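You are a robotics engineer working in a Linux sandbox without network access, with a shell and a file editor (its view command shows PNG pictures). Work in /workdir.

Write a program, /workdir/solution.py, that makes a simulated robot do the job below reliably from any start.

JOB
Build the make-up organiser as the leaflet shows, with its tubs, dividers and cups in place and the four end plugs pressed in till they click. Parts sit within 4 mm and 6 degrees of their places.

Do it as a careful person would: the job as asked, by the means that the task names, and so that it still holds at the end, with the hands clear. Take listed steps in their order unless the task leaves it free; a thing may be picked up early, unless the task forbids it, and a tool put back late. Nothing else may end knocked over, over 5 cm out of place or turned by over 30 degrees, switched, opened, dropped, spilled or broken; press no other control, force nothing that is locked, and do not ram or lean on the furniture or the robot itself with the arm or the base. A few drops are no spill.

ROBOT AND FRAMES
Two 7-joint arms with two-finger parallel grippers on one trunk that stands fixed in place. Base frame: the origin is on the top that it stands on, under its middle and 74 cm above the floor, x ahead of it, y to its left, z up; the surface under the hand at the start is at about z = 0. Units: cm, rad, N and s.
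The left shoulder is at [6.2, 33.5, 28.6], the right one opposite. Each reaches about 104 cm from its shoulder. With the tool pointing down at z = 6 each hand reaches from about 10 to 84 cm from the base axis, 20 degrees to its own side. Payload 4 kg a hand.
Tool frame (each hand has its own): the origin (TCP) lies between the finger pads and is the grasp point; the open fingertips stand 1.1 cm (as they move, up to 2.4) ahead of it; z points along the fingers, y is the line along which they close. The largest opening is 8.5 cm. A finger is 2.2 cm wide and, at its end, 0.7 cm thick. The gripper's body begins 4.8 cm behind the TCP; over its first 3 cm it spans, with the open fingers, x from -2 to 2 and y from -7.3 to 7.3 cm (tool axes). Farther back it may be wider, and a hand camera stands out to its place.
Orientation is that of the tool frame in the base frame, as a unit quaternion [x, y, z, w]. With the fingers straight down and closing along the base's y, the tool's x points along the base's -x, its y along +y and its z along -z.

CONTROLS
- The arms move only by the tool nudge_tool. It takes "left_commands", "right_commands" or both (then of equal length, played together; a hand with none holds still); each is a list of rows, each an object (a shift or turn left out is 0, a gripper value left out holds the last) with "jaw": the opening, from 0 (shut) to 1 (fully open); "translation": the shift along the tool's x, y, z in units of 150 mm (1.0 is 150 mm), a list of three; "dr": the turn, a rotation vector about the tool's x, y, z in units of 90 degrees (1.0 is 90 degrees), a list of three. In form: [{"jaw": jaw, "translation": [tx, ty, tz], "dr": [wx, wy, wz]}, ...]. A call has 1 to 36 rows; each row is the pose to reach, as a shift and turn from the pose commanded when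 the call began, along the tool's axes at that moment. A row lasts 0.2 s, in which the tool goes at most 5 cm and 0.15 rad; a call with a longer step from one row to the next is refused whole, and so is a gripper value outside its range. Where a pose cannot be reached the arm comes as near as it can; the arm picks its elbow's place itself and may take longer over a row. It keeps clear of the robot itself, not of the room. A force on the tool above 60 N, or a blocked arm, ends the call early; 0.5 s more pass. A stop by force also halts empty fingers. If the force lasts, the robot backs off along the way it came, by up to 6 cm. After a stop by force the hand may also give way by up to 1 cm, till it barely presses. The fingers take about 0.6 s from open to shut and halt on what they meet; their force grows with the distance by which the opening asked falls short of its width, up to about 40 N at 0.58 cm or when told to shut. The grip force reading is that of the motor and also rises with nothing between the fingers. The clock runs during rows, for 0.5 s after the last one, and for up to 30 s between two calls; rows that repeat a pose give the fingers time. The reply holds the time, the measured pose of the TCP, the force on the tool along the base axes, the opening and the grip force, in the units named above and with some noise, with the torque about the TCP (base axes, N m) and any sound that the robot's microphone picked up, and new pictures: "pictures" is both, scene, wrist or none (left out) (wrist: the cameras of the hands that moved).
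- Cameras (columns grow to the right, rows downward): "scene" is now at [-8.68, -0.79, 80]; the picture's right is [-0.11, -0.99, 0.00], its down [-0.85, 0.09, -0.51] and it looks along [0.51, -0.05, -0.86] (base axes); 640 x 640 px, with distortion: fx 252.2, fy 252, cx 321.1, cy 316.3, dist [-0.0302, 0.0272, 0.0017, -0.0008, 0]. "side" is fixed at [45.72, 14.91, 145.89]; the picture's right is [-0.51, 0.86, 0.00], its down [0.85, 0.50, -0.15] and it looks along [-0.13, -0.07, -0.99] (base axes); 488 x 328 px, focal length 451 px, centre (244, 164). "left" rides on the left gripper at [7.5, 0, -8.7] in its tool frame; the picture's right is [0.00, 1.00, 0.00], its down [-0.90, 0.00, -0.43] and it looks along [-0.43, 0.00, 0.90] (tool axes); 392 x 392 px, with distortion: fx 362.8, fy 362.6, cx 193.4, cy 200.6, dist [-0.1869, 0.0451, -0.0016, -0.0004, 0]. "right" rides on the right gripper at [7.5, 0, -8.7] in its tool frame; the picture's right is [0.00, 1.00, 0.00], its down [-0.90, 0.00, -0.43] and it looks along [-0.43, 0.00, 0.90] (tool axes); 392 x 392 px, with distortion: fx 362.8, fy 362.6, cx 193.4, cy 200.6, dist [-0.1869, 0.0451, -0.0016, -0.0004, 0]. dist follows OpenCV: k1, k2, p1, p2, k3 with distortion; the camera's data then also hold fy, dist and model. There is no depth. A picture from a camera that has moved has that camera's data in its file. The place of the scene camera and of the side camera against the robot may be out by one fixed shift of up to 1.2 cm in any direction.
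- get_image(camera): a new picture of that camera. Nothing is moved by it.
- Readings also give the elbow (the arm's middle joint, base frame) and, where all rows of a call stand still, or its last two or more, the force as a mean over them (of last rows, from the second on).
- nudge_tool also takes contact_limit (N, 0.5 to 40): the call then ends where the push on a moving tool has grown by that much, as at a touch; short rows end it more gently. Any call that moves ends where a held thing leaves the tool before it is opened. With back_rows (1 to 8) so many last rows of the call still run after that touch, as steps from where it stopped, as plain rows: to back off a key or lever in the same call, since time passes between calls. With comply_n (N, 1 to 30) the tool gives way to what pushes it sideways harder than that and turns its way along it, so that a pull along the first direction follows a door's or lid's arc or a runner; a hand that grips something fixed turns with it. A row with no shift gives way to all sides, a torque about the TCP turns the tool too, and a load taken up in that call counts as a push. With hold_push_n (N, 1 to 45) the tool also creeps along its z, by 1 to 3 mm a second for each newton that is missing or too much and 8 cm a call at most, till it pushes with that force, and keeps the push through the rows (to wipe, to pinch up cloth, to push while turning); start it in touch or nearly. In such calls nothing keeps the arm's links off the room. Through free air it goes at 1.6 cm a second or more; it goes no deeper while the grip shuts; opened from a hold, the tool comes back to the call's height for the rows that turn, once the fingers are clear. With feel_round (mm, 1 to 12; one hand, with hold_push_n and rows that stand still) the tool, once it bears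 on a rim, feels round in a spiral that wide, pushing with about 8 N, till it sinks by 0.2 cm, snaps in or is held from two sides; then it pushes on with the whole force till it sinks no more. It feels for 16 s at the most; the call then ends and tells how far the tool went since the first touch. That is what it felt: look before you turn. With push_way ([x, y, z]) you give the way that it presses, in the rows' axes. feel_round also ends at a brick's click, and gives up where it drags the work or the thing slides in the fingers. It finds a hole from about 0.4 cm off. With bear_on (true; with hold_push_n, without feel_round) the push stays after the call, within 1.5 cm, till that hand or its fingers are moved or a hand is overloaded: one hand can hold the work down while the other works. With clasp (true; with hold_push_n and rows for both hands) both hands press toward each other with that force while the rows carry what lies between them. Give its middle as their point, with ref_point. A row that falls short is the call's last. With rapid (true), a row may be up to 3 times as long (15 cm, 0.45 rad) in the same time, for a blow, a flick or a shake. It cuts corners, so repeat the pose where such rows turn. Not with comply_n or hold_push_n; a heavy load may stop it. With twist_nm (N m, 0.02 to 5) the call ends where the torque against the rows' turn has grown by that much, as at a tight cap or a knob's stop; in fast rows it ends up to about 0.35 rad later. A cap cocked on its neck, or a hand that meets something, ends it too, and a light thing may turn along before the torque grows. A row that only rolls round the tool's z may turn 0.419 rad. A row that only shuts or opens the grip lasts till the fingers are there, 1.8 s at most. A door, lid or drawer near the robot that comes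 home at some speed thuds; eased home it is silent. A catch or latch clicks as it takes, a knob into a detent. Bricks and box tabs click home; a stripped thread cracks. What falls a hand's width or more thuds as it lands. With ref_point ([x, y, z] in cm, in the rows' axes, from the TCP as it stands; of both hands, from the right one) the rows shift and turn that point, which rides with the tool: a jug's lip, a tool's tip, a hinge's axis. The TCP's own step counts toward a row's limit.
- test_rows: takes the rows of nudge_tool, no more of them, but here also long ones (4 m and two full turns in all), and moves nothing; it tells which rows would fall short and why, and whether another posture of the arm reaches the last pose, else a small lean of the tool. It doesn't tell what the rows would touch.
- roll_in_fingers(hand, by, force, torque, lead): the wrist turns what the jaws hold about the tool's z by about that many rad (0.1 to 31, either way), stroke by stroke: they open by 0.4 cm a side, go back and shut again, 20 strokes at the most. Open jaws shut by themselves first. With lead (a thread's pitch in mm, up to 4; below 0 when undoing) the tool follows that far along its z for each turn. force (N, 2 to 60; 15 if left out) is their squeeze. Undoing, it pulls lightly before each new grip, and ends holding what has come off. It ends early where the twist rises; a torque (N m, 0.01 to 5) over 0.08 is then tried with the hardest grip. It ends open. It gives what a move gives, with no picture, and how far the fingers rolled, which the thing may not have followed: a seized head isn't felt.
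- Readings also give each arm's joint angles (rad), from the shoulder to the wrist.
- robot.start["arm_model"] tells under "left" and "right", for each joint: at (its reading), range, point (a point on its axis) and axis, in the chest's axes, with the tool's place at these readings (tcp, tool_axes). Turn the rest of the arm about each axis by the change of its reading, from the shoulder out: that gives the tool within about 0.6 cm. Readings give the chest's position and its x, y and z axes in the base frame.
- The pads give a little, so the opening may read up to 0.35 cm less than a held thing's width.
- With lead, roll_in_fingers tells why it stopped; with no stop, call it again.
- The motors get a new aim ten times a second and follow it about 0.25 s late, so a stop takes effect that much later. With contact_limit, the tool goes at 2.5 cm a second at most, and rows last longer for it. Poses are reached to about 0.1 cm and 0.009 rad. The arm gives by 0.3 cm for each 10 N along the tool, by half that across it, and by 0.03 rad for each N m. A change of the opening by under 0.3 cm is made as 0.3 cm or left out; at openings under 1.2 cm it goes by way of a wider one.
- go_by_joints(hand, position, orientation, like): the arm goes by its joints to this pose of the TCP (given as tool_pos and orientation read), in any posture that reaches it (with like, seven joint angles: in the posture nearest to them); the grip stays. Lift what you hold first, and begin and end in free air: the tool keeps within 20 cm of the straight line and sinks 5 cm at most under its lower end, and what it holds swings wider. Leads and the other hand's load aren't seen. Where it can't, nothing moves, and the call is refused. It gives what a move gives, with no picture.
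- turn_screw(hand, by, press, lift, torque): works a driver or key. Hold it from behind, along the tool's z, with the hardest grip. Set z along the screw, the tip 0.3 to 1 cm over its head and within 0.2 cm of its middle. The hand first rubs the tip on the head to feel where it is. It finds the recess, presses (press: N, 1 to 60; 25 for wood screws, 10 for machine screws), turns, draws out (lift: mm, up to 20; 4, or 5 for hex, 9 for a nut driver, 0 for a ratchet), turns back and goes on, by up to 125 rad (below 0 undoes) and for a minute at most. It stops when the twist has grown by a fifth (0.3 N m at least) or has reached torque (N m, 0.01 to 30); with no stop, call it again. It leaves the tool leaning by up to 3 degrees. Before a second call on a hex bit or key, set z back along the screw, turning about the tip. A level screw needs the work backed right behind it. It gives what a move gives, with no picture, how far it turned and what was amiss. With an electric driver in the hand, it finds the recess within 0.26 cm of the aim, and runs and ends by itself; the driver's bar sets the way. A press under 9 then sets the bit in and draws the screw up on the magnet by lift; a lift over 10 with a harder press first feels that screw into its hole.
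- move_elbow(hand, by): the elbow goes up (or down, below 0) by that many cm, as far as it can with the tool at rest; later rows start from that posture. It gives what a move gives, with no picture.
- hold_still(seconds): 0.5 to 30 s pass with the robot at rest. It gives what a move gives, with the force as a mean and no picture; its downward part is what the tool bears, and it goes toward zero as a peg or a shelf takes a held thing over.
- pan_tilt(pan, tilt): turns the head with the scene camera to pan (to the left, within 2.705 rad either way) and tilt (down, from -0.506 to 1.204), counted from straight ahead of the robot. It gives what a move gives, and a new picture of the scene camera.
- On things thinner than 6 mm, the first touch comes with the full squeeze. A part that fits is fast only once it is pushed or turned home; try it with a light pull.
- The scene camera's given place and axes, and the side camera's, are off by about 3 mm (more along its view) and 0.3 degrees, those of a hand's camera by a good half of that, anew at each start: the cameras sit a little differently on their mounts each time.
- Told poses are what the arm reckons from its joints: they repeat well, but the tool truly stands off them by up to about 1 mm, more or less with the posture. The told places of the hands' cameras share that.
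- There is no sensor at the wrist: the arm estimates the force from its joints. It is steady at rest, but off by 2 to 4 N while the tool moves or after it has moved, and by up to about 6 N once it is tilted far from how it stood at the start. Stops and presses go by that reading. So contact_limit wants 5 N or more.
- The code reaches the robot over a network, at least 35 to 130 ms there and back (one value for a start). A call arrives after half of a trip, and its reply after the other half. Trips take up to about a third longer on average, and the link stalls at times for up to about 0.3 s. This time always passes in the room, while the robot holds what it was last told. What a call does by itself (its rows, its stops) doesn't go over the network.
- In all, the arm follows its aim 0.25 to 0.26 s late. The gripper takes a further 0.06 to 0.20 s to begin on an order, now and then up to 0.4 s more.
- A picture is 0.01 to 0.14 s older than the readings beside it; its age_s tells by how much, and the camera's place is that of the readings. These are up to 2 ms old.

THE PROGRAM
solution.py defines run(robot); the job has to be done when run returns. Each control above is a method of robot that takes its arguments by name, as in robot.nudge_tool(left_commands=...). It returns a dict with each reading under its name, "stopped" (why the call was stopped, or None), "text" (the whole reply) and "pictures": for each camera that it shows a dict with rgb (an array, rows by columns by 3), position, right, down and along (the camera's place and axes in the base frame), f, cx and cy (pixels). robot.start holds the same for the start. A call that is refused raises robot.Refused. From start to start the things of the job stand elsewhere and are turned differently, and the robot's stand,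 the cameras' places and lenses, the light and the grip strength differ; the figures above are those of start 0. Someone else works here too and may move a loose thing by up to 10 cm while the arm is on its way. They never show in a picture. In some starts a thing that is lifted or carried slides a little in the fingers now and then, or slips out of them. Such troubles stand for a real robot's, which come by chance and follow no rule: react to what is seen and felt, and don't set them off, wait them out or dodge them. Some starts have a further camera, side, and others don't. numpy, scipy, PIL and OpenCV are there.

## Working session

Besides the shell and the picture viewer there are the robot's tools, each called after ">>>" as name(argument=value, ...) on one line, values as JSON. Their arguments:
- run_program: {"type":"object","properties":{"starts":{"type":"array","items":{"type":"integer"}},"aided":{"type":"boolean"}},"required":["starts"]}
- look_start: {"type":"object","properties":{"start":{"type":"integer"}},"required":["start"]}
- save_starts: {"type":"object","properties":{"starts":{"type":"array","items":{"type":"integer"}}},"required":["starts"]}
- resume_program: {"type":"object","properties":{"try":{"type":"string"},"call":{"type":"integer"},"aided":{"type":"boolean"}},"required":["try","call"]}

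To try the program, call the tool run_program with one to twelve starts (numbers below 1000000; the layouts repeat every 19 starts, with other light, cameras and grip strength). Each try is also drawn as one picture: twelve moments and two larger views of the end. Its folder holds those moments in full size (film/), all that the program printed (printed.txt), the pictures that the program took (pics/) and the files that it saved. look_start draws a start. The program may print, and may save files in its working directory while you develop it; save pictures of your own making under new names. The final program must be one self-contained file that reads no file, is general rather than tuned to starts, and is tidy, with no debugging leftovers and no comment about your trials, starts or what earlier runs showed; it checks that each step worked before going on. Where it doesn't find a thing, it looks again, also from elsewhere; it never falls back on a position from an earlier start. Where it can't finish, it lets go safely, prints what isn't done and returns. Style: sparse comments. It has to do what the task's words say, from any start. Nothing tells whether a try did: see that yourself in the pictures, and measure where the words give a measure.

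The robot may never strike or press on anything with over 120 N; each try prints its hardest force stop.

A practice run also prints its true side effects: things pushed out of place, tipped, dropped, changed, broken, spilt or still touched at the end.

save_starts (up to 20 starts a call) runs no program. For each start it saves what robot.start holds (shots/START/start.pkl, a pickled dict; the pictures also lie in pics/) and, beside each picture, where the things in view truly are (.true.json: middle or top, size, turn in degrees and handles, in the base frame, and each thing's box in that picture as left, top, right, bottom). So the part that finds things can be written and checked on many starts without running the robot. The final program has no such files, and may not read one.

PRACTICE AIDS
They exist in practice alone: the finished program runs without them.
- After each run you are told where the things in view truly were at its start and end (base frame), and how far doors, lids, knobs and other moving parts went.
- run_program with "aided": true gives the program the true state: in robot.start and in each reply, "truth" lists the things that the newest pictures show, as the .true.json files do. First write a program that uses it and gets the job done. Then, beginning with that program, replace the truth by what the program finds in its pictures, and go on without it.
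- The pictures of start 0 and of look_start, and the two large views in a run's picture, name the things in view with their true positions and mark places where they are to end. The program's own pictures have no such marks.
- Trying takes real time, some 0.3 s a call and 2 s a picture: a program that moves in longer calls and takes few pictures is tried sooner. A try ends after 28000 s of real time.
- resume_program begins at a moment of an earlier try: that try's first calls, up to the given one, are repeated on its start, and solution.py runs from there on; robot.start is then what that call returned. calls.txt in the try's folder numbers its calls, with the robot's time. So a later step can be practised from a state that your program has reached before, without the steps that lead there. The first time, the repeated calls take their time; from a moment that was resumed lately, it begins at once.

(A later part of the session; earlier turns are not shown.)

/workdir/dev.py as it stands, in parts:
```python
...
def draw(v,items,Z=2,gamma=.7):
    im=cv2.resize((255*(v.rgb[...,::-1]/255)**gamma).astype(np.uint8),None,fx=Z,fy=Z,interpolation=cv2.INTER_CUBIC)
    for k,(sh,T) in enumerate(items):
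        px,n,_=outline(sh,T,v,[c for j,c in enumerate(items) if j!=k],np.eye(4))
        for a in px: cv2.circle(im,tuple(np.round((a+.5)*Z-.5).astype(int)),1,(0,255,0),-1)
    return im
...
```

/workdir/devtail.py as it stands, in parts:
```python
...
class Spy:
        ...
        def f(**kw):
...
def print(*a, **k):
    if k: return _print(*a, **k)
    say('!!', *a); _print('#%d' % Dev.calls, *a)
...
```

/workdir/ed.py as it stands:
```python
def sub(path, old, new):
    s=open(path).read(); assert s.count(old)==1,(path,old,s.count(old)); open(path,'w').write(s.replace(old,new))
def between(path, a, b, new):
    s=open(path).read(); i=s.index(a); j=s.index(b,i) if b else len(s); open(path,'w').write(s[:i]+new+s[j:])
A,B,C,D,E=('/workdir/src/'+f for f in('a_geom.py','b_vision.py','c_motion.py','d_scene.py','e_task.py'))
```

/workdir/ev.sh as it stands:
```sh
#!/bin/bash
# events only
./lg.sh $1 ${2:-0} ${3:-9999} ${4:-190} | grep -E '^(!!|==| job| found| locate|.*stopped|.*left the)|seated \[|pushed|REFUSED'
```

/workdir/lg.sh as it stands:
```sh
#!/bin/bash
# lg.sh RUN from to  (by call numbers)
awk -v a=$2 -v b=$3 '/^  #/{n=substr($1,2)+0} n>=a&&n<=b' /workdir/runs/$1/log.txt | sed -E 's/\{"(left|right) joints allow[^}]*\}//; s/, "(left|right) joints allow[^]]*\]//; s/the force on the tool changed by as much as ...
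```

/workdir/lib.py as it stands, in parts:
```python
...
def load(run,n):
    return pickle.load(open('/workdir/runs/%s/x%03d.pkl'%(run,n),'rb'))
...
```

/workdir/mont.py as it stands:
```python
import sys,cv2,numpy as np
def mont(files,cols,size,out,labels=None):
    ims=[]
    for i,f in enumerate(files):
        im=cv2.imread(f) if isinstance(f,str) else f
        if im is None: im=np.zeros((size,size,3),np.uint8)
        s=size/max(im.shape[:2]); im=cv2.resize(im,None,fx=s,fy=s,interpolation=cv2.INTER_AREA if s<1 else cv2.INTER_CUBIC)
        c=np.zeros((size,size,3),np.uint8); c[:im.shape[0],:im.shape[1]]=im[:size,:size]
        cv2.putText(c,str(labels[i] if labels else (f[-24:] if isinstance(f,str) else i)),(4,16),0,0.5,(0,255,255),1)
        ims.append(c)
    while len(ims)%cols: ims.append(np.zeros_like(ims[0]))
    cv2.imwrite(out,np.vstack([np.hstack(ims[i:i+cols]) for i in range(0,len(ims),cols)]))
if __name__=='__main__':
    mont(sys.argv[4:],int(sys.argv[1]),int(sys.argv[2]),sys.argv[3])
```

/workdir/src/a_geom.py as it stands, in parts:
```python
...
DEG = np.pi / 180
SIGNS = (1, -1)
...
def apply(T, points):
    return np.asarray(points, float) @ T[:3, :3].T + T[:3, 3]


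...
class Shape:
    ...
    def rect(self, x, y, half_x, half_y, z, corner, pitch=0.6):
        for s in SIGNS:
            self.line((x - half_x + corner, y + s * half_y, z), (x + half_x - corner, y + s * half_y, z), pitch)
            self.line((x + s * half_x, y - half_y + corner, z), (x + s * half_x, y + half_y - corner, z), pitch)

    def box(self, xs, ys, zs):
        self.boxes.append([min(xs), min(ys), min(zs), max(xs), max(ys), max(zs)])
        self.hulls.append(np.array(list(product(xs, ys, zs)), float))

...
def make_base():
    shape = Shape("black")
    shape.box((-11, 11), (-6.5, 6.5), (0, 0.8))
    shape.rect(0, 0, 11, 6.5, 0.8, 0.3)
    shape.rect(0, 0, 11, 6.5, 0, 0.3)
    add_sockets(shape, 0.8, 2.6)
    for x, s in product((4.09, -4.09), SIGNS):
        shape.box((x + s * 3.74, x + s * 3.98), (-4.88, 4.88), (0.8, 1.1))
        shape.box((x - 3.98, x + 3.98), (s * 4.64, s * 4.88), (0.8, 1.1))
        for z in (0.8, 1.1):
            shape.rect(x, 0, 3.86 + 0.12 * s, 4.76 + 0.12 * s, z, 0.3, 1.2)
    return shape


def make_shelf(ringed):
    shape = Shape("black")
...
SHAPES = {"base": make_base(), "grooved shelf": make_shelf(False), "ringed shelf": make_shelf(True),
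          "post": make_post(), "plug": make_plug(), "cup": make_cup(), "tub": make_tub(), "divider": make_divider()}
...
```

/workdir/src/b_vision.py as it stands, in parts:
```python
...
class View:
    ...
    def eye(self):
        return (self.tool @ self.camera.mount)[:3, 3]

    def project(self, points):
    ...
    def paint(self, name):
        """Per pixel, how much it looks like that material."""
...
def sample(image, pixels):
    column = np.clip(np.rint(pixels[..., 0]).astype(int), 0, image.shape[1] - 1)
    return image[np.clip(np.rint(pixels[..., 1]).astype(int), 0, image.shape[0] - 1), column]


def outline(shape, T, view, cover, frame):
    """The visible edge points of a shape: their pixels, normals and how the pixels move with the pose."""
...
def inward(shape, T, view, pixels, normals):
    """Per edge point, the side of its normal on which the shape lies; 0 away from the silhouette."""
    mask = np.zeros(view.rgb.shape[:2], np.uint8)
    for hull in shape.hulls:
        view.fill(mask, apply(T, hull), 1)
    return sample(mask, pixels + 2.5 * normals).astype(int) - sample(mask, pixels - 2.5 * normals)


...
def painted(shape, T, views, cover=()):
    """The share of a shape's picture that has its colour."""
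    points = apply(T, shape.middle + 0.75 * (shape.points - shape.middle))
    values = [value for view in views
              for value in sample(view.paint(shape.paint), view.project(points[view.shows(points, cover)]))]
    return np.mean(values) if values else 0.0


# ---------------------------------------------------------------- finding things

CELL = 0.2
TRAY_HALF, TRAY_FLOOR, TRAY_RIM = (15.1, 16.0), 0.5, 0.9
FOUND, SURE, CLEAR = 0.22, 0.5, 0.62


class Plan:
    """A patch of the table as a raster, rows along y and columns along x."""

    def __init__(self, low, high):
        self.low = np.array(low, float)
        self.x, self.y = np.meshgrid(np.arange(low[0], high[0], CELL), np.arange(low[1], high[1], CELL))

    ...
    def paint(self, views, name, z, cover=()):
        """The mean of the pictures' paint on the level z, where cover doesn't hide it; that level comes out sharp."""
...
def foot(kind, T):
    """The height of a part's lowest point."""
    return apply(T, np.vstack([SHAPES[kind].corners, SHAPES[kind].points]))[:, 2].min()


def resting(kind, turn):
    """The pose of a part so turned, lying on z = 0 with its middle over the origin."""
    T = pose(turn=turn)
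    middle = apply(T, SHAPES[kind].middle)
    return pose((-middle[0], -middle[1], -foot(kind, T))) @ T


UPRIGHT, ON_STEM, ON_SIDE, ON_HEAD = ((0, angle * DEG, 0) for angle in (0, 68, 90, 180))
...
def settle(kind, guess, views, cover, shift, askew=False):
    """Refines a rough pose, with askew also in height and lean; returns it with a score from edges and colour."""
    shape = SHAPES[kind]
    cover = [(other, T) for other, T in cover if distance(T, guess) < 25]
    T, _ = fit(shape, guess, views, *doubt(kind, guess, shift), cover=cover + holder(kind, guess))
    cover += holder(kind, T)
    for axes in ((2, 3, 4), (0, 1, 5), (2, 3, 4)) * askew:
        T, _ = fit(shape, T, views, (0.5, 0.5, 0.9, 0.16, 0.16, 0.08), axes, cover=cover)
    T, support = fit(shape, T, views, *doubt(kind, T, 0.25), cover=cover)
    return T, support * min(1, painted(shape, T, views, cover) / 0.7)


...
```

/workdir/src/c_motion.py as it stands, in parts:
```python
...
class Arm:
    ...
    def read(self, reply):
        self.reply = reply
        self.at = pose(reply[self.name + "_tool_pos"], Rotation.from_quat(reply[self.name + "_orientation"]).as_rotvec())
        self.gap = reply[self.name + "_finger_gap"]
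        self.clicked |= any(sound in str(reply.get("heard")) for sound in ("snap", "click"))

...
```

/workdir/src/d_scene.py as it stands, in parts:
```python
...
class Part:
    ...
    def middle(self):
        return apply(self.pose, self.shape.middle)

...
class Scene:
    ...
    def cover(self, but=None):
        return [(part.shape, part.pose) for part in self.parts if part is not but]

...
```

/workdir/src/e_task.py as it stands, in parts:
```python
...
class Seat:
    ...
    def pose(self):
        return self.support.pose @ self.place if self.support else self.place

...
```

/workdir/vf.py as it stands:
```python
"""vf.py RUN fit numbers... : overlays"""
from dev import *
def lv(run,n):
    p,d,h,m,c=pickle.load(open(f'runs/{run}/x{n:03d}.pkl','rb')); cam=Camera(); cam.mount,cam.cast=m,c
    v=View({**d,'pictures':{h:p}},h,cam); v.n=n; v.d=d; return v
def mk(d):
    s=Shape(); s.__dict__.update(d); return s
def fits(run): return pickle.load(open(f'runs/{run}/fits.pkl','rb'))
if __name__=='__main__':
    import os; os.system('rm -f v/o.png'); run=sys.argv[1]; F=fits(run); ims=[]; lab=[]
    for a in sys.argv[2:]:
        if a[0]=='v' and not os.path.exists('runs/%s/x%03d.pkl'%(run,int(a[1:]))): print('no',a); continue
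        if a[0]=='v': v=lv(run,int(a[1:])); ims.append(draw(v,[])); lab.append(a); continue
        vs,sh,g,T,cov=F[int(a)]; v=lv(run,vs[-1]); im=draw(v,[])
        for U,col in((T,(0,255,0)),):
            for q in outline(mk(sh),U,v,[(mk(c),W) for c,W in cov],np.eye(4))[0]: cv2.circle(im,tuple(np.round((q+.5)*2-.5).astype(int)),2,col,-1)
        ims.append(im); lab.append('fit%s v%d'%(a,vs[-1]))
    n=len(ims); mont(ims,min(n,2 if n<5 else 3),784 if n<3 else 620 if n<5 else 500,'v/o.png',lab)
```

View /workdir/v/o.png

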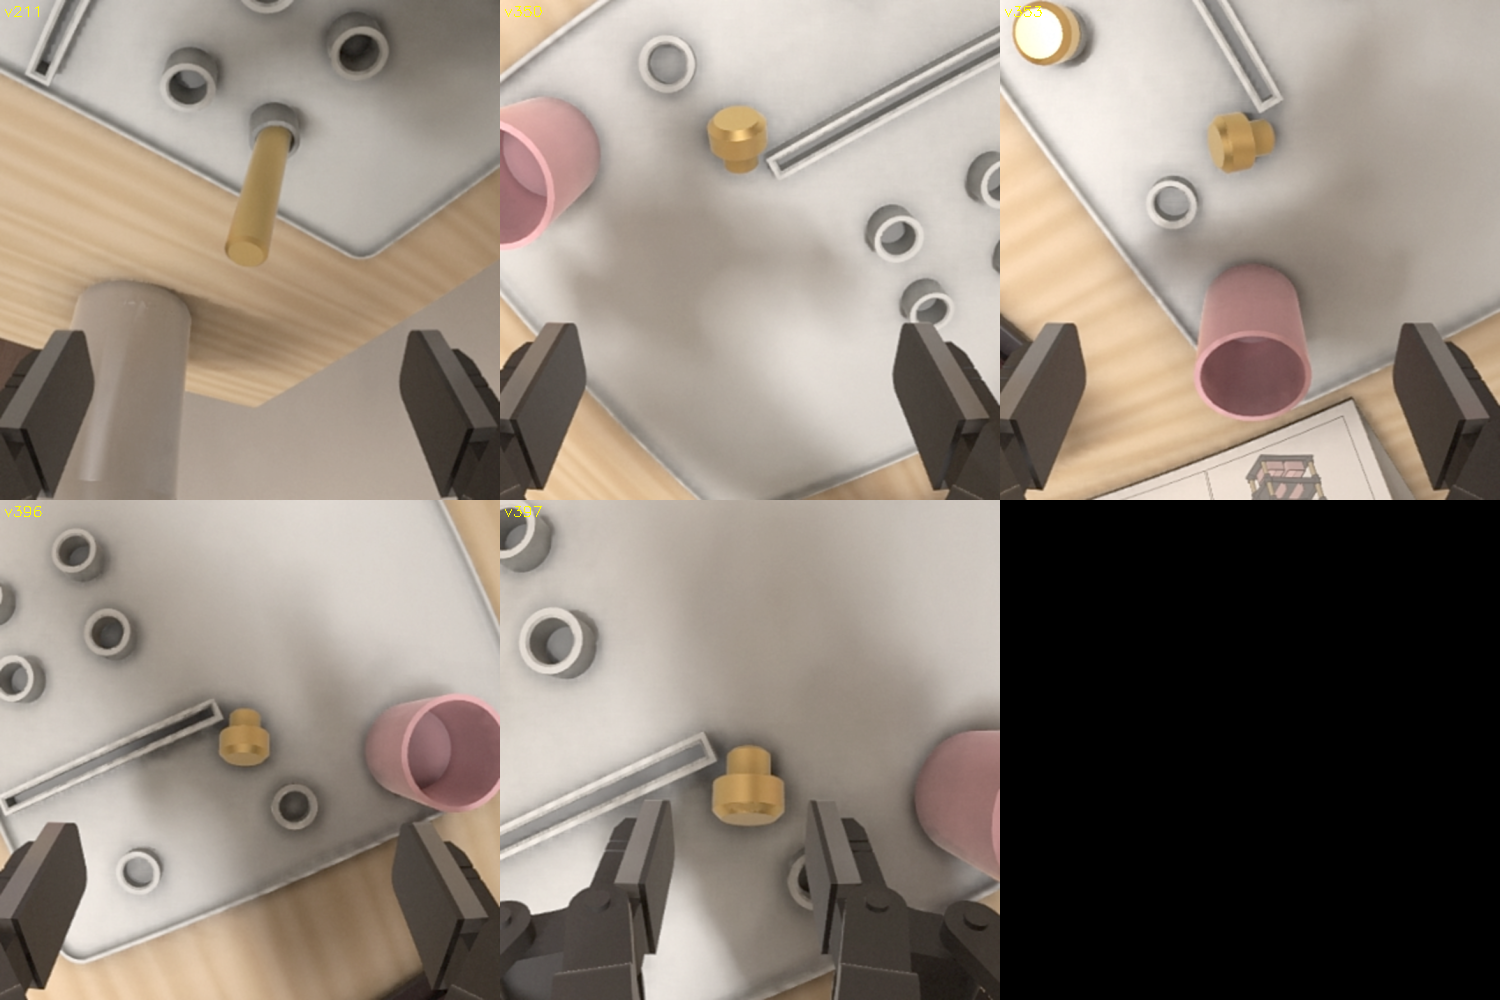

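```bash
cd /workdir && cat > st.py <<'E'
"""offline access to saved states"""
from dev import *
import io,zlib
from vf import lv,fits,mk
class FakeRobot:
    Refused=KeyError
    start=pickle.load(open('/workdir/shots/0/start.pkl','rb'))
class Unpick(pickle.Unpickler):
    def persistent_load(s,i): return FakeRobot if i=='robot' else FakeRobot.start if i=='reply' else globals()[i[6:]] if i.startswith('class') else SHAPES[i[6:]]
def state(run,n): return Unpick(io.BytesIO(zlib.decompress(open(f'runs/{run}/state{n:03d}.bin','rb').read()))).load()
def vs(run,a,b): return [lv(run,n) for n in range(a,b+1) if os.path.exists(f'runs/{run}/x{n:03d}.pkl')]
def ps(p): return '%s%d%s%s' % (p.kind[:3], 100 * p.score, p.middle.round(1), '' if p.pose[2, 2] > .999 else '/%.0f' % (np.arccos(max(-1, p.pose[2, 2])) / DEG))
def crops(views,shape,T,half=45,z=4):
    out=[]
    for v in views:
        c=v.project(apply(T,shape.middle)); M=np.array([[z,0,z*(half-c[0])],[0,z,z*(half-c[1])]],float)
        im=cv2.warpAffine(v.rgb,M,(2*half*z,)*2,flags=cv2.INTER_CUBIC).clip(0,255).astype(np.uint8)
        for q in outline(shape,T,v,(),np.eye(4))[0]: cv2.circle(im,tuple(np.round(M@[*q,1]).astype(int)),1,(0,0,255),-1)
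        out.append(im)
    return np.hstack(out)
E
cat dev.py | head -30; cat > a_.py <<'E'
from st import *
run='014_start5'
b=state(run,394); p=[q for q in b.scene.loose if q.kind=='plug'][0]
V=vs(run,350,353)+vs(run,396,397)
rows=[]
for ask in (False,True):
    T,s=settle('plug',p.pose,V,[],.5,ask); print(ps(Part('plug',T,s)),painted(SHAPES['plug'],T,V),foot('plug',T))
    rows.append(crops(V,SHAPES['plug'],T,36,4))
cv2.imwrite('v/o.png',np.vstack(rows)[...,::-1])
E
python3 a_.py
```

```text
import glob,pickle,sys,time,json,re
exec(''.join(open(f).read() for f in sorted(glob.glob('/workdir/src/*.py'))))
from mont import mont
np.set_printoptions(precision=2,suppress=True,linewidth=200)
def rdir(s): return 'runs/005_start0' if s==0 else ('runs/006_start%d'%s if s<10 else 'runs/007_start%d'%s)
def loadviews(pat,cams=None):
    cams=cams or {'left':Camera(),'right':Camera()}; vs=[]
    for f in sorted(glob.glob(pat)):
        p,d,h=pickle.load(open(f,'rb'))[:3]; v=View({**d,'pictures':{h:p}},h,cams[h]); v.name=h; vs.append(v)
    return vs,cams
def survey(s):
    vs,cams=loadviews(rdir(s)+'/x*.pkl')
    for h in cams: cams[h].calibrate([v for v in vs if v.name==h])
    return vs,cams
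def draw(v,items,Z=2,gamma=.7):
    im=cv2.resize((255*(v.rgb[...,::-1]/255)**gamma).astype(np.uint8),None,fx=Z,fy=Z,interpolation=cv2.INTER_CUBIC)
    for k,(sh,T) in enumerate(items):
        px,n,_=outline(sh,T,v,[c for j,c in enumerate(items) if j!=k],np.eye(4))
        for a in px: cv2.circle(im,tuple(np.round((a+.5)*Z-.5).astype(int)),1,(0,255,0),-1)
    return im
NM={'rack base':'base','grooved shelf':'grooved shelf','ringed shelf':'ringed shelf','rack post':'post','little tub':'tub','brush cup':'cup','shelf divider':'divider'}
def truth(s):
    out=[]
    for t in json.load(open(f'shots/{s}/pics/000_scene.true.json'))['things'] if not os.path.exists(rdir(s)+'/start.pkl') else pickle.load(open(rdir(s)+'/start.pkl','rb'))['truth']:
        if t['name'] in NM: out.append((NM[t['name']],pose(np.array(t['centre'])-[0,0,t['size'][2]/2],(0,0,t['yaw']*DEG))))
    return out
import os
plu52[37.8 28.7  1.7]/68 0.99183524 0.4865125854835399
plu54[37.8 28.7  1.7]/66 0.9862711 0.43676386258203004
```

View /workdir/v/o.png

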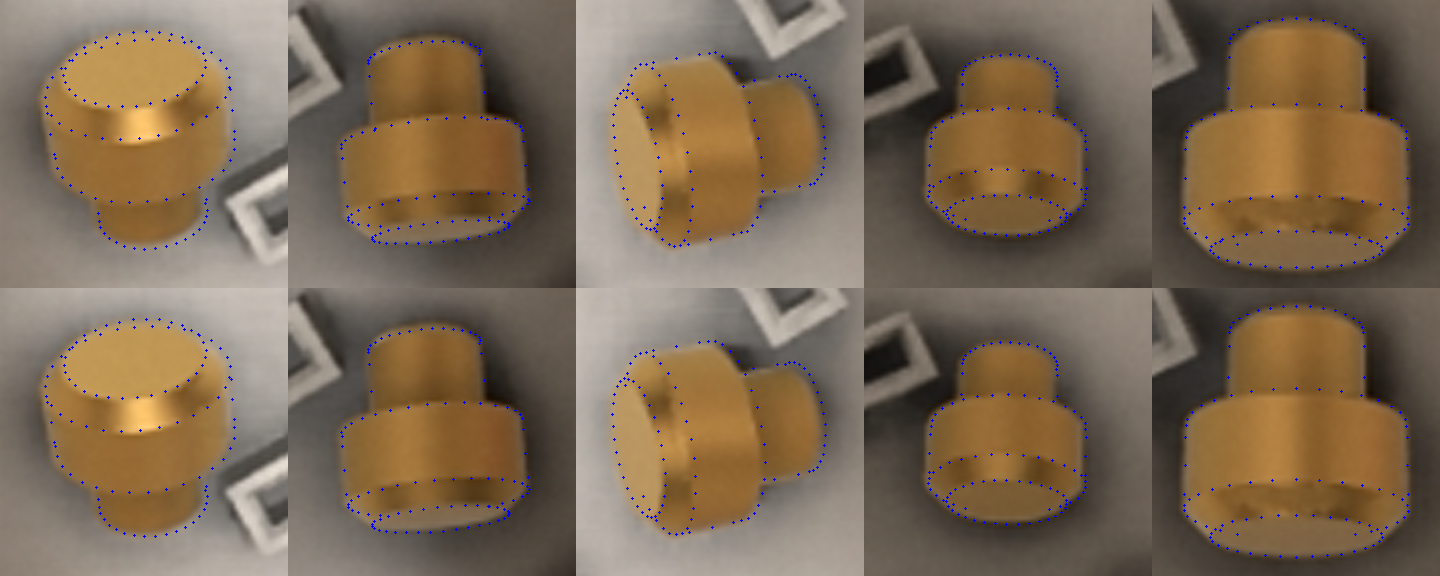

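```bash
cd /workdir && ./ev.sh 014_start4 95 130 170 | grep -v -E 'locate|pushed|seated'; ./ev.sh 014_start4 245 280 230 | grep -v -E 'locate|pushed|seated'| head -8;  echo; ./ev.sh 014_start7 0 30 230 | head -5; echo; ./lg.sh 014_start8 190 197 150; ./ev.sh 014_start8 198 280 200| grep -v -E 'locate'; ./lg.sh 014_start8 253 262 150; ./ev.sh 014_start2 100 130 170 | grep -v -E 'locate|pushed|seated'
```

```text
 #99 328/475s l n34 at [45.29 34.79 7.28] F [-. -1. -1.] gap .00 {'row 1: the held thing left the tool; the commanded pose is now the measured one'}
!! Trouble: the part slipped out of the fingers.
== recover after call 99
 found v101-113 on None: gro65[39.1 34.3 2.2] DOUBT MISSING []
== grooved shelf after call 113
 job left gro65[39.1 34.3 2.2] tilt 25 in part 25
== divider after call 126
 job left div65[24.2 24.6 2.6] tilt 25 in part 25
 found v233-245 on None: DOUBT MISSING []
== plug after call 245
 job left plu78[34.3 15.7 1.8] tilt 15 in part 15
 #252 806/1153s l n20 at [28.32 7.51 25.1 ] F [-. 1. -1.] gap .00 {'row 12: the held thing left the tool; the commanded pose is now the measured one', 'heard': 'thud'}
!! Trouble: the part slipped out of the fingers.
== recover after call 252
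 found v254-266 on None: DOUBT plu35[29. 9.6 1.2]/180 plu33[29.1 9.8 1.2]/68 plu33[28.8 9.6 1.2]/90 plu32[29. 9.6 1.2] MISSING ['plug']
 found v268-271 on None: DOUBT plu37[29. 9.6 1.2]/90 plu32[29.2 9.7 1.2]/68 plu32[29. 9.7 1.2] plu33[29.1 9.6 1.5]/161 MISSING ['plug']

== recover after call 6
 found v7-19 on None: 20 DOUBT plu35[33.7 -3.3 1.2] plu33[33.9 -3.4 1.2]/68 plu32[33.7 -3.1 1.2]/180 plu32[33.6 -3.4 1.2]/90 MISSING ['plug']
 found v20-23 on None: DOUBT plu37[33.7 -3.3 1.2]/90 plu33[58.5 32.4 1.2]/68 plu33[33.7 -3.2 1.2] plu31[33.9 -3.2 1.2]/68 MISSING ['plug']
!! calls 23 real 192 s

 #190 594/878s r n12 at [21.67 -.8 37.23] F [2. 1. -1.] gap 8.53 
 fit58 measure_stack v[190] d [. . .] r [. . -.] s .00 at [24.28 -2.79 7.9 ]
 fit59 measure_seated v[190] d [-.02 .04 -.11] r [.1 .2 .1] s .83 at [24.25 -2.75 16.69]
 seated [.05 -.02 -.11] .83
== plug after call 190
 job left plu76[32.3 15.1 1.7] tilt 15 in part 15
 #191 602/885s r n30 at [27.97 -41.93 37.19] F [2. 1. -1.] gap 8.53 
 #192 606/889s l n17 at [31.92 15.09 13.36] F [. -. .] gap 8.53 
 locate [-.05 .18 .01] [32.3 15.31 .46] .86
 #193 609/893s l n9 at [32.9 15.25 6.66] F [1. -. -.] gap 3.76 
 locate [-. -.01 -.01] [32.29 15.31 .45] .6
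 #194 611/895s l n7 {lim8} at [32.93 15.24 4.25] F [-1. -. -1.] gap 3.76 
 #195 612/897s l n3 at [32.92 15.25 4.39] F [. . -2.] gap .00 
 #196 614/899s l n3 at [32.91 15.25 4.38] F [-. . -2.] gap 3.80 
!! Trouble: the fingers missed the plug.
== recover after call 196
 #197 618/903s l n19 at [28.05 42.03 36.92] F [1. -2. -2.] gap 3.80 
 found v198-210 on None: plu53[38.2 23.3 1.7]/180 DOUBT MISSING []
== plug after call 210
 job left plu79[23.4 17.7 1.8] tilt 15 in part 15
 pushed [.08 -.03 .41]
 seated [-.02 -.06 .54] .74
 seated [.02 -.01 .07] .74
== plug after call 227
 job right plu74[28.4 -18. 1.3] tilt 25 in part 25
 pushed [.24 -.07 .51]
 seated [-.06 .05 .64] .69
 seated [-. -.01 .1 ] .84
== plug after call 245
 job right plu67[17.8 -27. 1.8] tilt 25 in part 25
 pushed [.09 -.01 .39]
 seated [-.17 .02 .59] .78
 seated [-.13 -.03 .26] .74
!! Trouble: the plug doesn't sit in its place.
== recover after call 262
 found v264-276 on None: DOUBT plu31[63. 17.5 1.2]/68 MISSING ['plug']
!! calls 276 real 1281 s
 #253 786/1181s r n19 {lim10} at [14.21 -2.21 23.45] F [1. 1. -2.] gap 2.48 {"row 16: touch"}
 #254 788/1187s r n5 {'hold_push_n': 10} at [14.27 -2.15 23.3 ] F [. . 9.] gap 2.48 
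 pushed [.09 -.01 .39]
 #255 790/1193s r n3 at [14.27 -2.15 23.35] F [1. . -3.] gap 3.84 
 #256 791/1194s r n2 at [14.15 -2.25 24.32] F [2. -1. -3.] gap 3.84 
 #257 793/1196s r n6 at [12.44 -.95 28.18] F [2. -. -2.] gap 8.53 
 fit75 measure_stack v[257] d [-.04 .02 -.01] r [-. -. .1] s .85 at [24.48 -2.86 16.79]
 fit76 measure_seated v[257] d [.13 -.11 .59] r [1.1 .9 -. ] s .78 at [13.52 -1.68 19.58]
 seated [-.17 .02 .59] .78
 #258 795/1200s r n5 at [13.21 -1.46 26.19] F [1. . -1.] gap .00 
 #259 798/1206s r n15 {lim6} at [13.17 -1.4 24.51] F [2. . 2.] gap .00 {"row 12: touch"}
 #260 800/1212s r n5 {'hold_push_n': 22} at [13.28 -1.32 24.07] F [1. . 16.] gap .00 {'heard': 'snap'}
 #261 801/1216s r n4 at [13.11 -1.6 25.8 ] F [2. 2. -2.] gap .00 
 #262 803/1220s r n6 at [11.21 -.32 27.93] F [2. 1. -1.] gap 8.53 
 fit77 measure_stack v[262] d [-.02 -.02 -.01] r [-. -. -.4] s .85 at [24.46 -2.88 16.79]
 fit78 measure_seated v[262] d [.12 -.05 .26] r [.1 1.1 -. ] s .74 at [13.5 -1.6 19.26]
 seated [-.13 -.03 .26] .74
!! Trouble: the plug doesn't sit in its place.
== recover after call 262
 #103 342/475s l n36 at [41.99 53.32 14.3 ] F [-1. -. -.] gap .00 {'row 10: the held thing left the tool; the commanded pose is now the measured one'}
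!! Trouble: the part slipped out of the fingers.
== recover after call 103
 found v105-117 on None: gro61[40.6 51.1 2.2]/3 DOUBT MISSING []
== grooved shelf after call 117
 job left gro61[40.6 51.1 2.2]/3 tilt 17 in part 15
== divider after call 130
 job right div65[21.9 -15.4 2.6] tilt 25 in part 25
```

```bash
cd /workdir && cat > a_.py <<'E'
from st import *
ims=[]
for run,a,b,at in (('014_start7',20,23,(33.7,-3.3,1.2)),('014_start4',268,277,(29,9.6,1.2))):
    for v in vs(run,a,b)[:3]:
        im=draw(v,[],1); c=v.project(np.array(at)); cv2.circle(im,tuple(np.rint(c).astype(int)),35,(0,255,0),1); ims.append(im)
cv2.imwrite('v/o.png',np.vstack([np.hstack(ims[:3]),np.hstack(ims[3:6])]))
E
python3 a_.py
```

```text
(no output)
```

View /workdir/v/o.png

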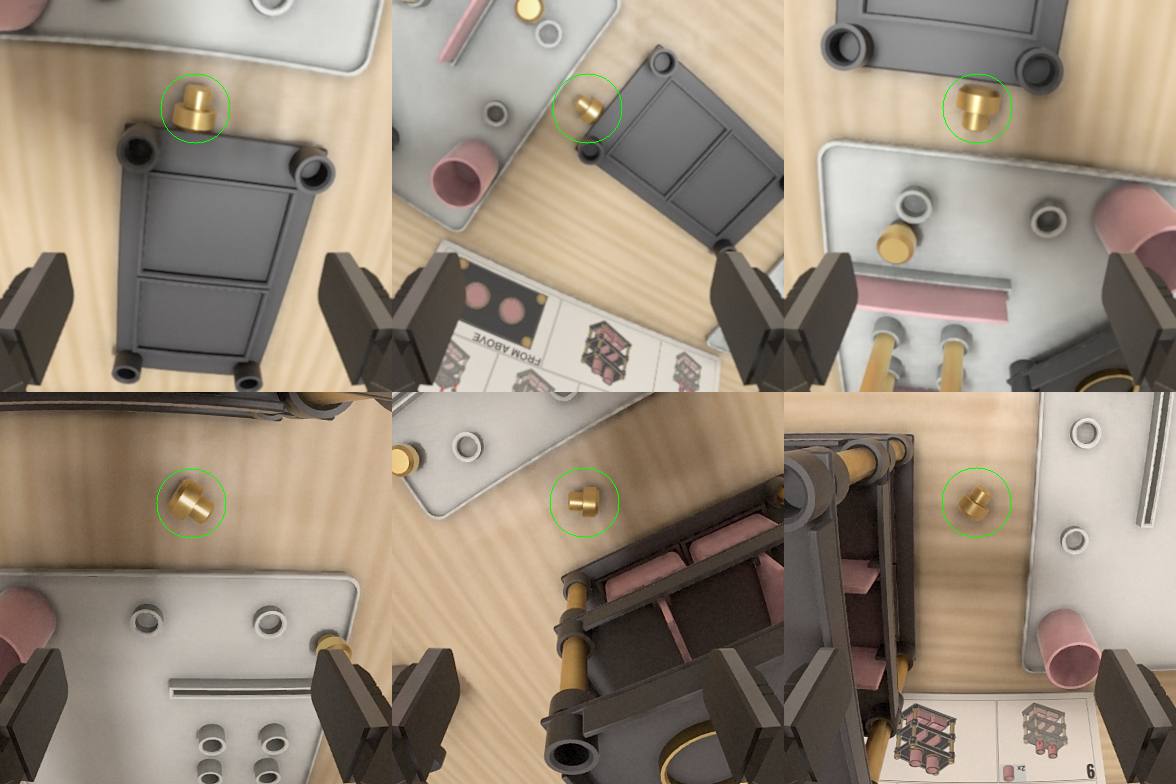

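```bash
cd /workdir && grep -E "^   found" runs/014_start8/log.txt | cut -c1-150; cat > a_.py <<'E'
from st import *
CASES=[('014_start7',6,20,23,(33.7,-3.3,0)),('014_start4',252,268,271,(29,9.6,0)),('014_start5',334,350,353,(37.8,28.7,.5))]
rows=[]
for run,s,a,b,at in CASES:
    V=vs(run,a,b); sc=state(run,s).scene
    res=[]
    for turn,n in ((UPRIGHT,1),(ON_STEM,12),(ON_SIDE,12),(ON_HEAD,1)):
        fs=[settle('plug',pose(at,(0,0,2*np.pi*i/n))@resting('plug',turn),V,sc.cover(),.9) for i in range(n)]
        T,s_=max(fs,key=lambda f:f[1]); res.append((s_,T)); print(run,ps(Part('plug',T,s_)),painted(SHAPES['plug'],T,V))
    T=max(res,key=lambda r:r[0])[1]
    im=crops(V,SHAPES['plug'],T,32,3)
    for v in V: v.paint('gold'); v.rgb=np.repeat(255*v.paint('gold')[...,None],3,2)
    rows.append(np.hstack([im,crops(V,SHAPES['plug'],T,32,3)]))
cv2.imwrite('v/o.png',np.vstack(rows)[...,::-1])
E
python3 a_.py
```

```text
   found v7-19 on None: 21 DOUBT  MISSING []
   found v198-210 on None: plu53[38.2 23.3  1.7]/180 DOUBT  MISSING []
   found v264-276 on None:  DOUBT plu31[63.  17.5  1.2]/68 MISSING ['plug']
014_start7 plu33[33.7 -3.2  1.2] 0.89926034
014_start7 plu29[33.7 -3.2  1.2]/68 0.9406417
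014_start7 plu35[33.7 -3.3  1.2]/90 0.71632403
014_start7 plu29[33.7 -3.   1.2]/180 0.9242584
014_start4 plu32[29.   9.7  1.2] 0.91335326
014_start4 plu32[29.2  9.7  1.2]/68 0.88246506
014_start4 plu37[29.   9.6  1.2]/90 0.97542566
014_start4 plu24[29.1  9.5  1.2]/180 0.95523405
014_start5 plu40[37.7 28.3  1.7] 0.92263526
014_start5 plu49[37.9 28.7  1.7]/68 0.9969489
014_start5 plu28[37.7 28.7  1.7]/90 0.9550503
014_start5 plu31[37.8 28.4  1.7]/180 0.962591
```

View /workdir/v/o.png

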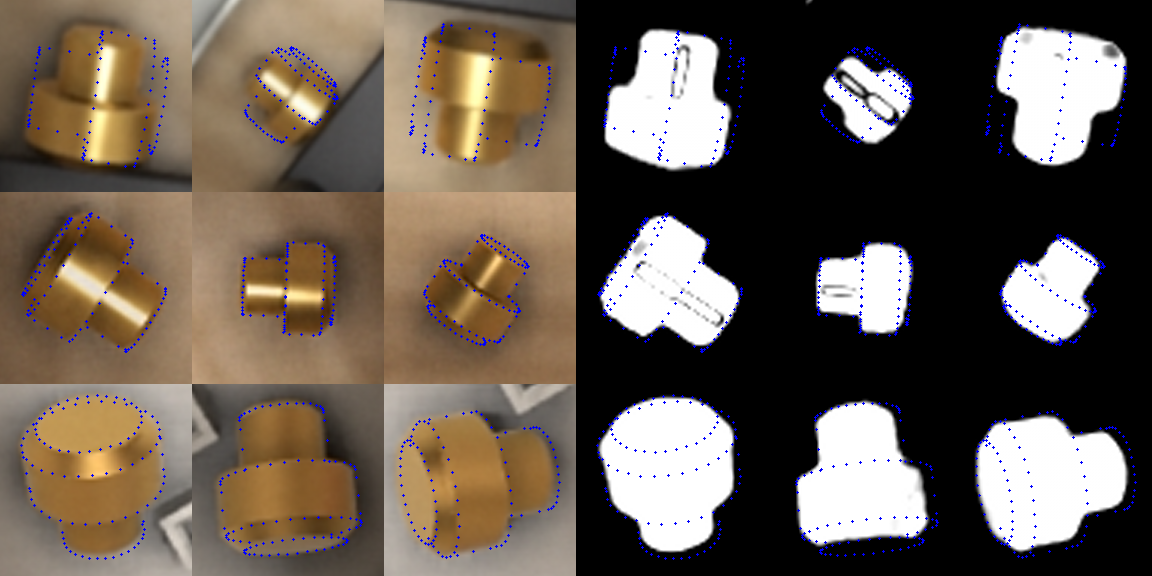

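```bash
cd /workdir && cp -r src src_v2 && python3 - <<'E'
from ed import *
between(A,'    for x, s in product((4.09, -4.09), SIGNS):','    return shape\n\n\ndef make_shelf','''    for x, s in product((4.09, -4.09), SIGNS):
        shape.box((x + s * 3.76, x + s * 3.99), (-4.87, 4.87), (0.8, 1.27))
        shape.box((x - 3.99, x + 3.99), (s * 4.64, s * 4.87), (0.8, 1.27))
        for z in (0.8, 1.27):
            shape.rect(x, 0, 3.875 + 0.115 * s, 4.755 + 0.115 * s, z, 0.3, 1.2)
''')
sub(B,'''    return np.mean(values) if values else 0.0

''','''    return np.mean(values) if values else 0.0


def contrast(shape, T, views, cover=()):
    """How much more of a shape's colour lies just inside its silhouette than just outside."""
    values = []
    for view in views:
        pixels, normals, slopes = outline(shape, T, view, cover, np.eye(4))
        if len(pixels):
            side = inward(shape, T, view, pixels, normals)
            reach = max(1.5, 0.15 * view.data["f"] / np.linalg.norm(view.eye - apply(T, shape.middle)))
            pixels, step, paint = pixels[side != 0], (reach * side[:, None] * normals)[side != 0], view.paint(shape.paint)
            values.extend(sample(paint, pixels + step) - sample(paint, pixels - step))
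    return np.mean(values) if values else 0.0

''')
sub(B,"pixels, normals, slopes = outline(shape, T, view, cover, np.eye(4))","pixels, normals, _ = outline(shape, T, view, cover, np.eye(4))")
sub(B,"    return T, support * min(1, painted(shape, T, views, cover) / 0.7)","    return T, (support + contrast(shape, T, views, cover)) / 2 * min(1, painted(shape, T, views, cover) / 0.7)")
E
sed -i '/^    T=max(res/,$d' a_.py; sed -i "s/^CASES=\[/CASES=[('014_start8',196,198,210,(38.2,23.3,.5)),('014_start3',261,263,275,(18.8,13.7,0)),/; s/V=vs(run,a,b); sc/V=facing(vs(run,a,b),SHAPES['plug'],pose(at)); sc/; s/,painted(SHAPES\['plug'\],T,V))/,round(contrast(SHAPES['plug'],T,V),2))/" a_.py; python3 a_.py; cat t1.py
```

```text
014_start8 plu56[38.2 23.1  1.7] 0.6
014_start8 plu52[38.3 23.4  1.7]/68 0.57
014_start8 plu43[38.4 23.4  1.7]/90 0.57
014_start8 plu59[38.3 23.2  1.7]/180 0.65
014_start3 plu58[19.1 13.8  1.2] 0.53
014_start3 plu43[18.8 13.4  1.2]/68 0.58
014_start3 plu36[19.1 13.4  1.3]/90 0.4
014_start3 plu72[18.8 13.7  1.2]/180 0.78
014_start7 plu43[33.7 -3.2  1.2] 0.54
014_start7 plu49[33.7 -3.2  1.2]/68 0.7
014_start7 plu56[33.7 -3.3  1.2]/90 0.77
014_start7 plu38[33.7 -3.   1.2]/180 0.48
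014_start4 plu41[29.   9.7  1.2] 0.51
014_start4 plu44[29.   9.6  1.2]/68 0.68
014_start4 plu57[29.   9.6  1.2]/90 0.78
014_start4 plu36[29.1  9.5  1.2]/180 0.48
014_start5 plu45[37.7 28.3  1.7] 0.51
014_start5 plu62[37.9 28.7  1.7]/68 0.76
014_start5 plu38[37.7 28.7  1.7]/90 0.49
014_start5 plu45[37.8 28.4  1.7]/180 0.6
from dev import *
ims=[]
for s in map(int,sys.argv[1:]):
    vs,cams=survey(s); tr=truth(s); sc=Scene(); t=time.time(); m=sc.learn_room(vs); db=sc.discover(vs)
    o='%d %.0fs leaf %s %s %.0f |'%(s,time.time()-t,m,sc.leaflet[:2,3],turn_of(sc.leaflet)[2]/DEG)
    for kind in STOCK:
        o+=' '+kind[:3]
        for p in sc.built+sc.loose:
            if p.kind!=kind: continue
            T=p.pose; e=[(distance(T,U),U) for k,U in tr if k==kind]; d,U=min(e,key=lambda x:x[0]) if e else (9,0)
            o+=' %d'%(100*p.score)+('' if d<.25 else '%s'%(T-U)[:3,3].round(1) if d<1 else '@%.1f%s'%(T[2,3],'' if T[2,2]>.9 else 'L' if T[2,2]>-.5 else 'H'))
        if sc.missing(kind): o+=' MISSING%d'%sc.missing(kind)
    o+=' ?'+' '.join('%s%d%s'%(p.kind[:3],100*p.score,p.middle.round(0)) for p in db[:4])
    print(re.sub(r'\b0\.','.',o).replace('  ',' '),flush=True)
    pickle.dump(sc,open(f'v/scene{s}.pkl','wb'))
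```

```bash
cd /workdir && (OMP_NUM_THREADS=1 python3 t1.py 0 1 2 3 4 5 6 7 8 9 > /tmp/o1 2>&1 & OMP_NUM_THREADS=1 python3 t1.py 10 11 12 13 14 15 16 17 18 > /tmp/o2 2>&1; wait); cat /tmp/o1 /tmp/o2 | sed -E 's/leaf[^|]*\|//'
```

```text
0 15s  rin 74 bas 68 gro 62 tub 78 62 cup 71 69 div 76 76@.5 pos 67 65 65 65 64 63 63 62 plu 70@.5 69@.5 65@.5 63@.0 ?
1 47s  rin 66 bas 69[-.5 -.1 -.2] gro 53[-.2 -.2 -.1] tub 68 72 cup 68[-.4 -.3 . ] 67@6.5H div 77@.5 72[-.4 -.1 -. ] pos 72 66 65 64 63 58 53 51 plu 68@-.0 59@.5 55@.5 51@-.0 ?
2 15s  rin 80 bas 73 gro 66 tub 72[-.1 .3 -. ] 69 cup 73 70 div 79@.5 77 pos 70 66 65 64 63 62 60 56 plu 75@.5 74@.5 73@.5 65@-.0 ?
3 17s  rin 73 bas 75 gro 60 tub 69 67 cup 73 70 div 80 80@.4 pos 74 72 67 66 63 61 61 60 plu 75@.0 72@.5 70@.5 67@.5 ?
4 17s  rin 71 bas 79 gro 59 tub 63 62 cup 74 71 div 78 72@.5 pos 69 68 65 64 63 59 58 57 plu 72@.5 70@.5 70@.5 69@.5 ?
5 14s  rin 75 bas 73 gro 64 tub 68[-.1 -.2 . ] 67[ .3 -. -. ] cup 75[ .2 -.1 .1] 69 div 79[ .2 -.1 -. ] 77@.5 pos 71 69 67 66[ .2 -.1 -.1] 66 64 64 62 plu 74@.5 74@.6 73@.5 71@.5 ?
6 17s  rin 77 bas 77 gro 65 tub 74 72 cup 71 69 div 78 76@.5 pos 70 68 64 61 61 56 55 50 plu 72@.5 72@.5 70@.5 69@.0 ?
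7 30s  rin 77 bas 77 gro 55 tub 83 68 cup 73 71 div 77@.5 75 pos 70 67 66 64 63 62 61 54 plu 76@.5 74@.5 67@.5 MISSING1 ?plu47[34. -3. 1.] plu45[34. -3. 1.] plu43[34. -3. 1.] plu39[34. -3. 1.]
8 36s  rin 70 bas 74 gro 64[ .1 .2 -.1] tub 71[.2 .5 . ] 68 cup 69 69 div 73@.4 61 pos 64 58 57 56[ .1 .2 -.1] 55[ .1 .3 -.1] 55 54[ .1 .3 -.1] MISSING1 plu 64@.5 63@-.0 62@.5 55@.4 ?pos33[24. 32. 5.]
9 27s  rin 71 bas 68 gro 55[ .2 .2 -.2] tub 69[ .3 -.1 -. ] 65 cup 68 63 div 80@.6 69 pos 69 65 65 64 63 60 60 55 plu 67@.4 63@-.1 58@.5 56@-.0 ?
10 18s  rin 65 bas 74 gro 67 tub 66 66 cup 71 68 div 74 72@.5 pos 62 60 58 58 57 57 54 51 plu 72@.5 71@.5 70@.5 67@.5 ?
11 13s  rin 69 bas 77 gro 71 tub 72[-.1 .3 -. ] 66 cup 73 72 div 75@.5 72 pos 68 67 65 65 64 63 63 62 plu 75@.5 75@.5 72@.5 72@.5 ?
12 16s  rin 78 bas 75 gro 68 tub 71 63 cup 71 71 div 79 77@.5 pos 68 66 65 64 63 62 61 55 plu 76@.5 76@.5 72@.5 69@.5 ?
13 15s  rin 73 bas 62 gro 65 tub 72 67 cup 69 67 div 76 74@.4 pos 69 68 65 64 64 63 63 57 plu 69@-.0 66@-.1 65@.5 65@-.0 ?
14 17s  rin 67 bas 67 gro 57 tub 72 67 cup 74 67 div 77 74@.5 pos 71 69 67 66 65 64 63 58 plu 76@.5 69@-.0 69@.5 66@.5 ?
15 17s  rin 81 bas 70 gro 54 tub 73 71 cup 73 71 div 80 80@.4 pos 80 72 68 67 66 64 62 58 plu 76@.0 74@.5 69@.5 68@.5 ?
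16 15s  rin 72 bas 75 gro 61 tub 71 69 cup 73 72 div 82 82@.5 pos 68 67 67 67 66 66 66 64 plu 75@.5 72@.5 72@.5 72@.5 ?
17 17s  rin 73 bas 76 gro 60 tub 64 64 cup 74 73 div 82 79@.5 pos 67 67 66 66 65 63 63 59 plu 79@.5 76@.5 72@.5 70@.5 ?
18 19s  rin 72 bas 75 gro 55 tub 67[-.1 -.4 -. ] 65 cup 72 68 div 79 79@.4 pos 74 73 71 66 66 64 64 59 plu 75@.5 73@.5 71@.4 62@-.1 ?
```

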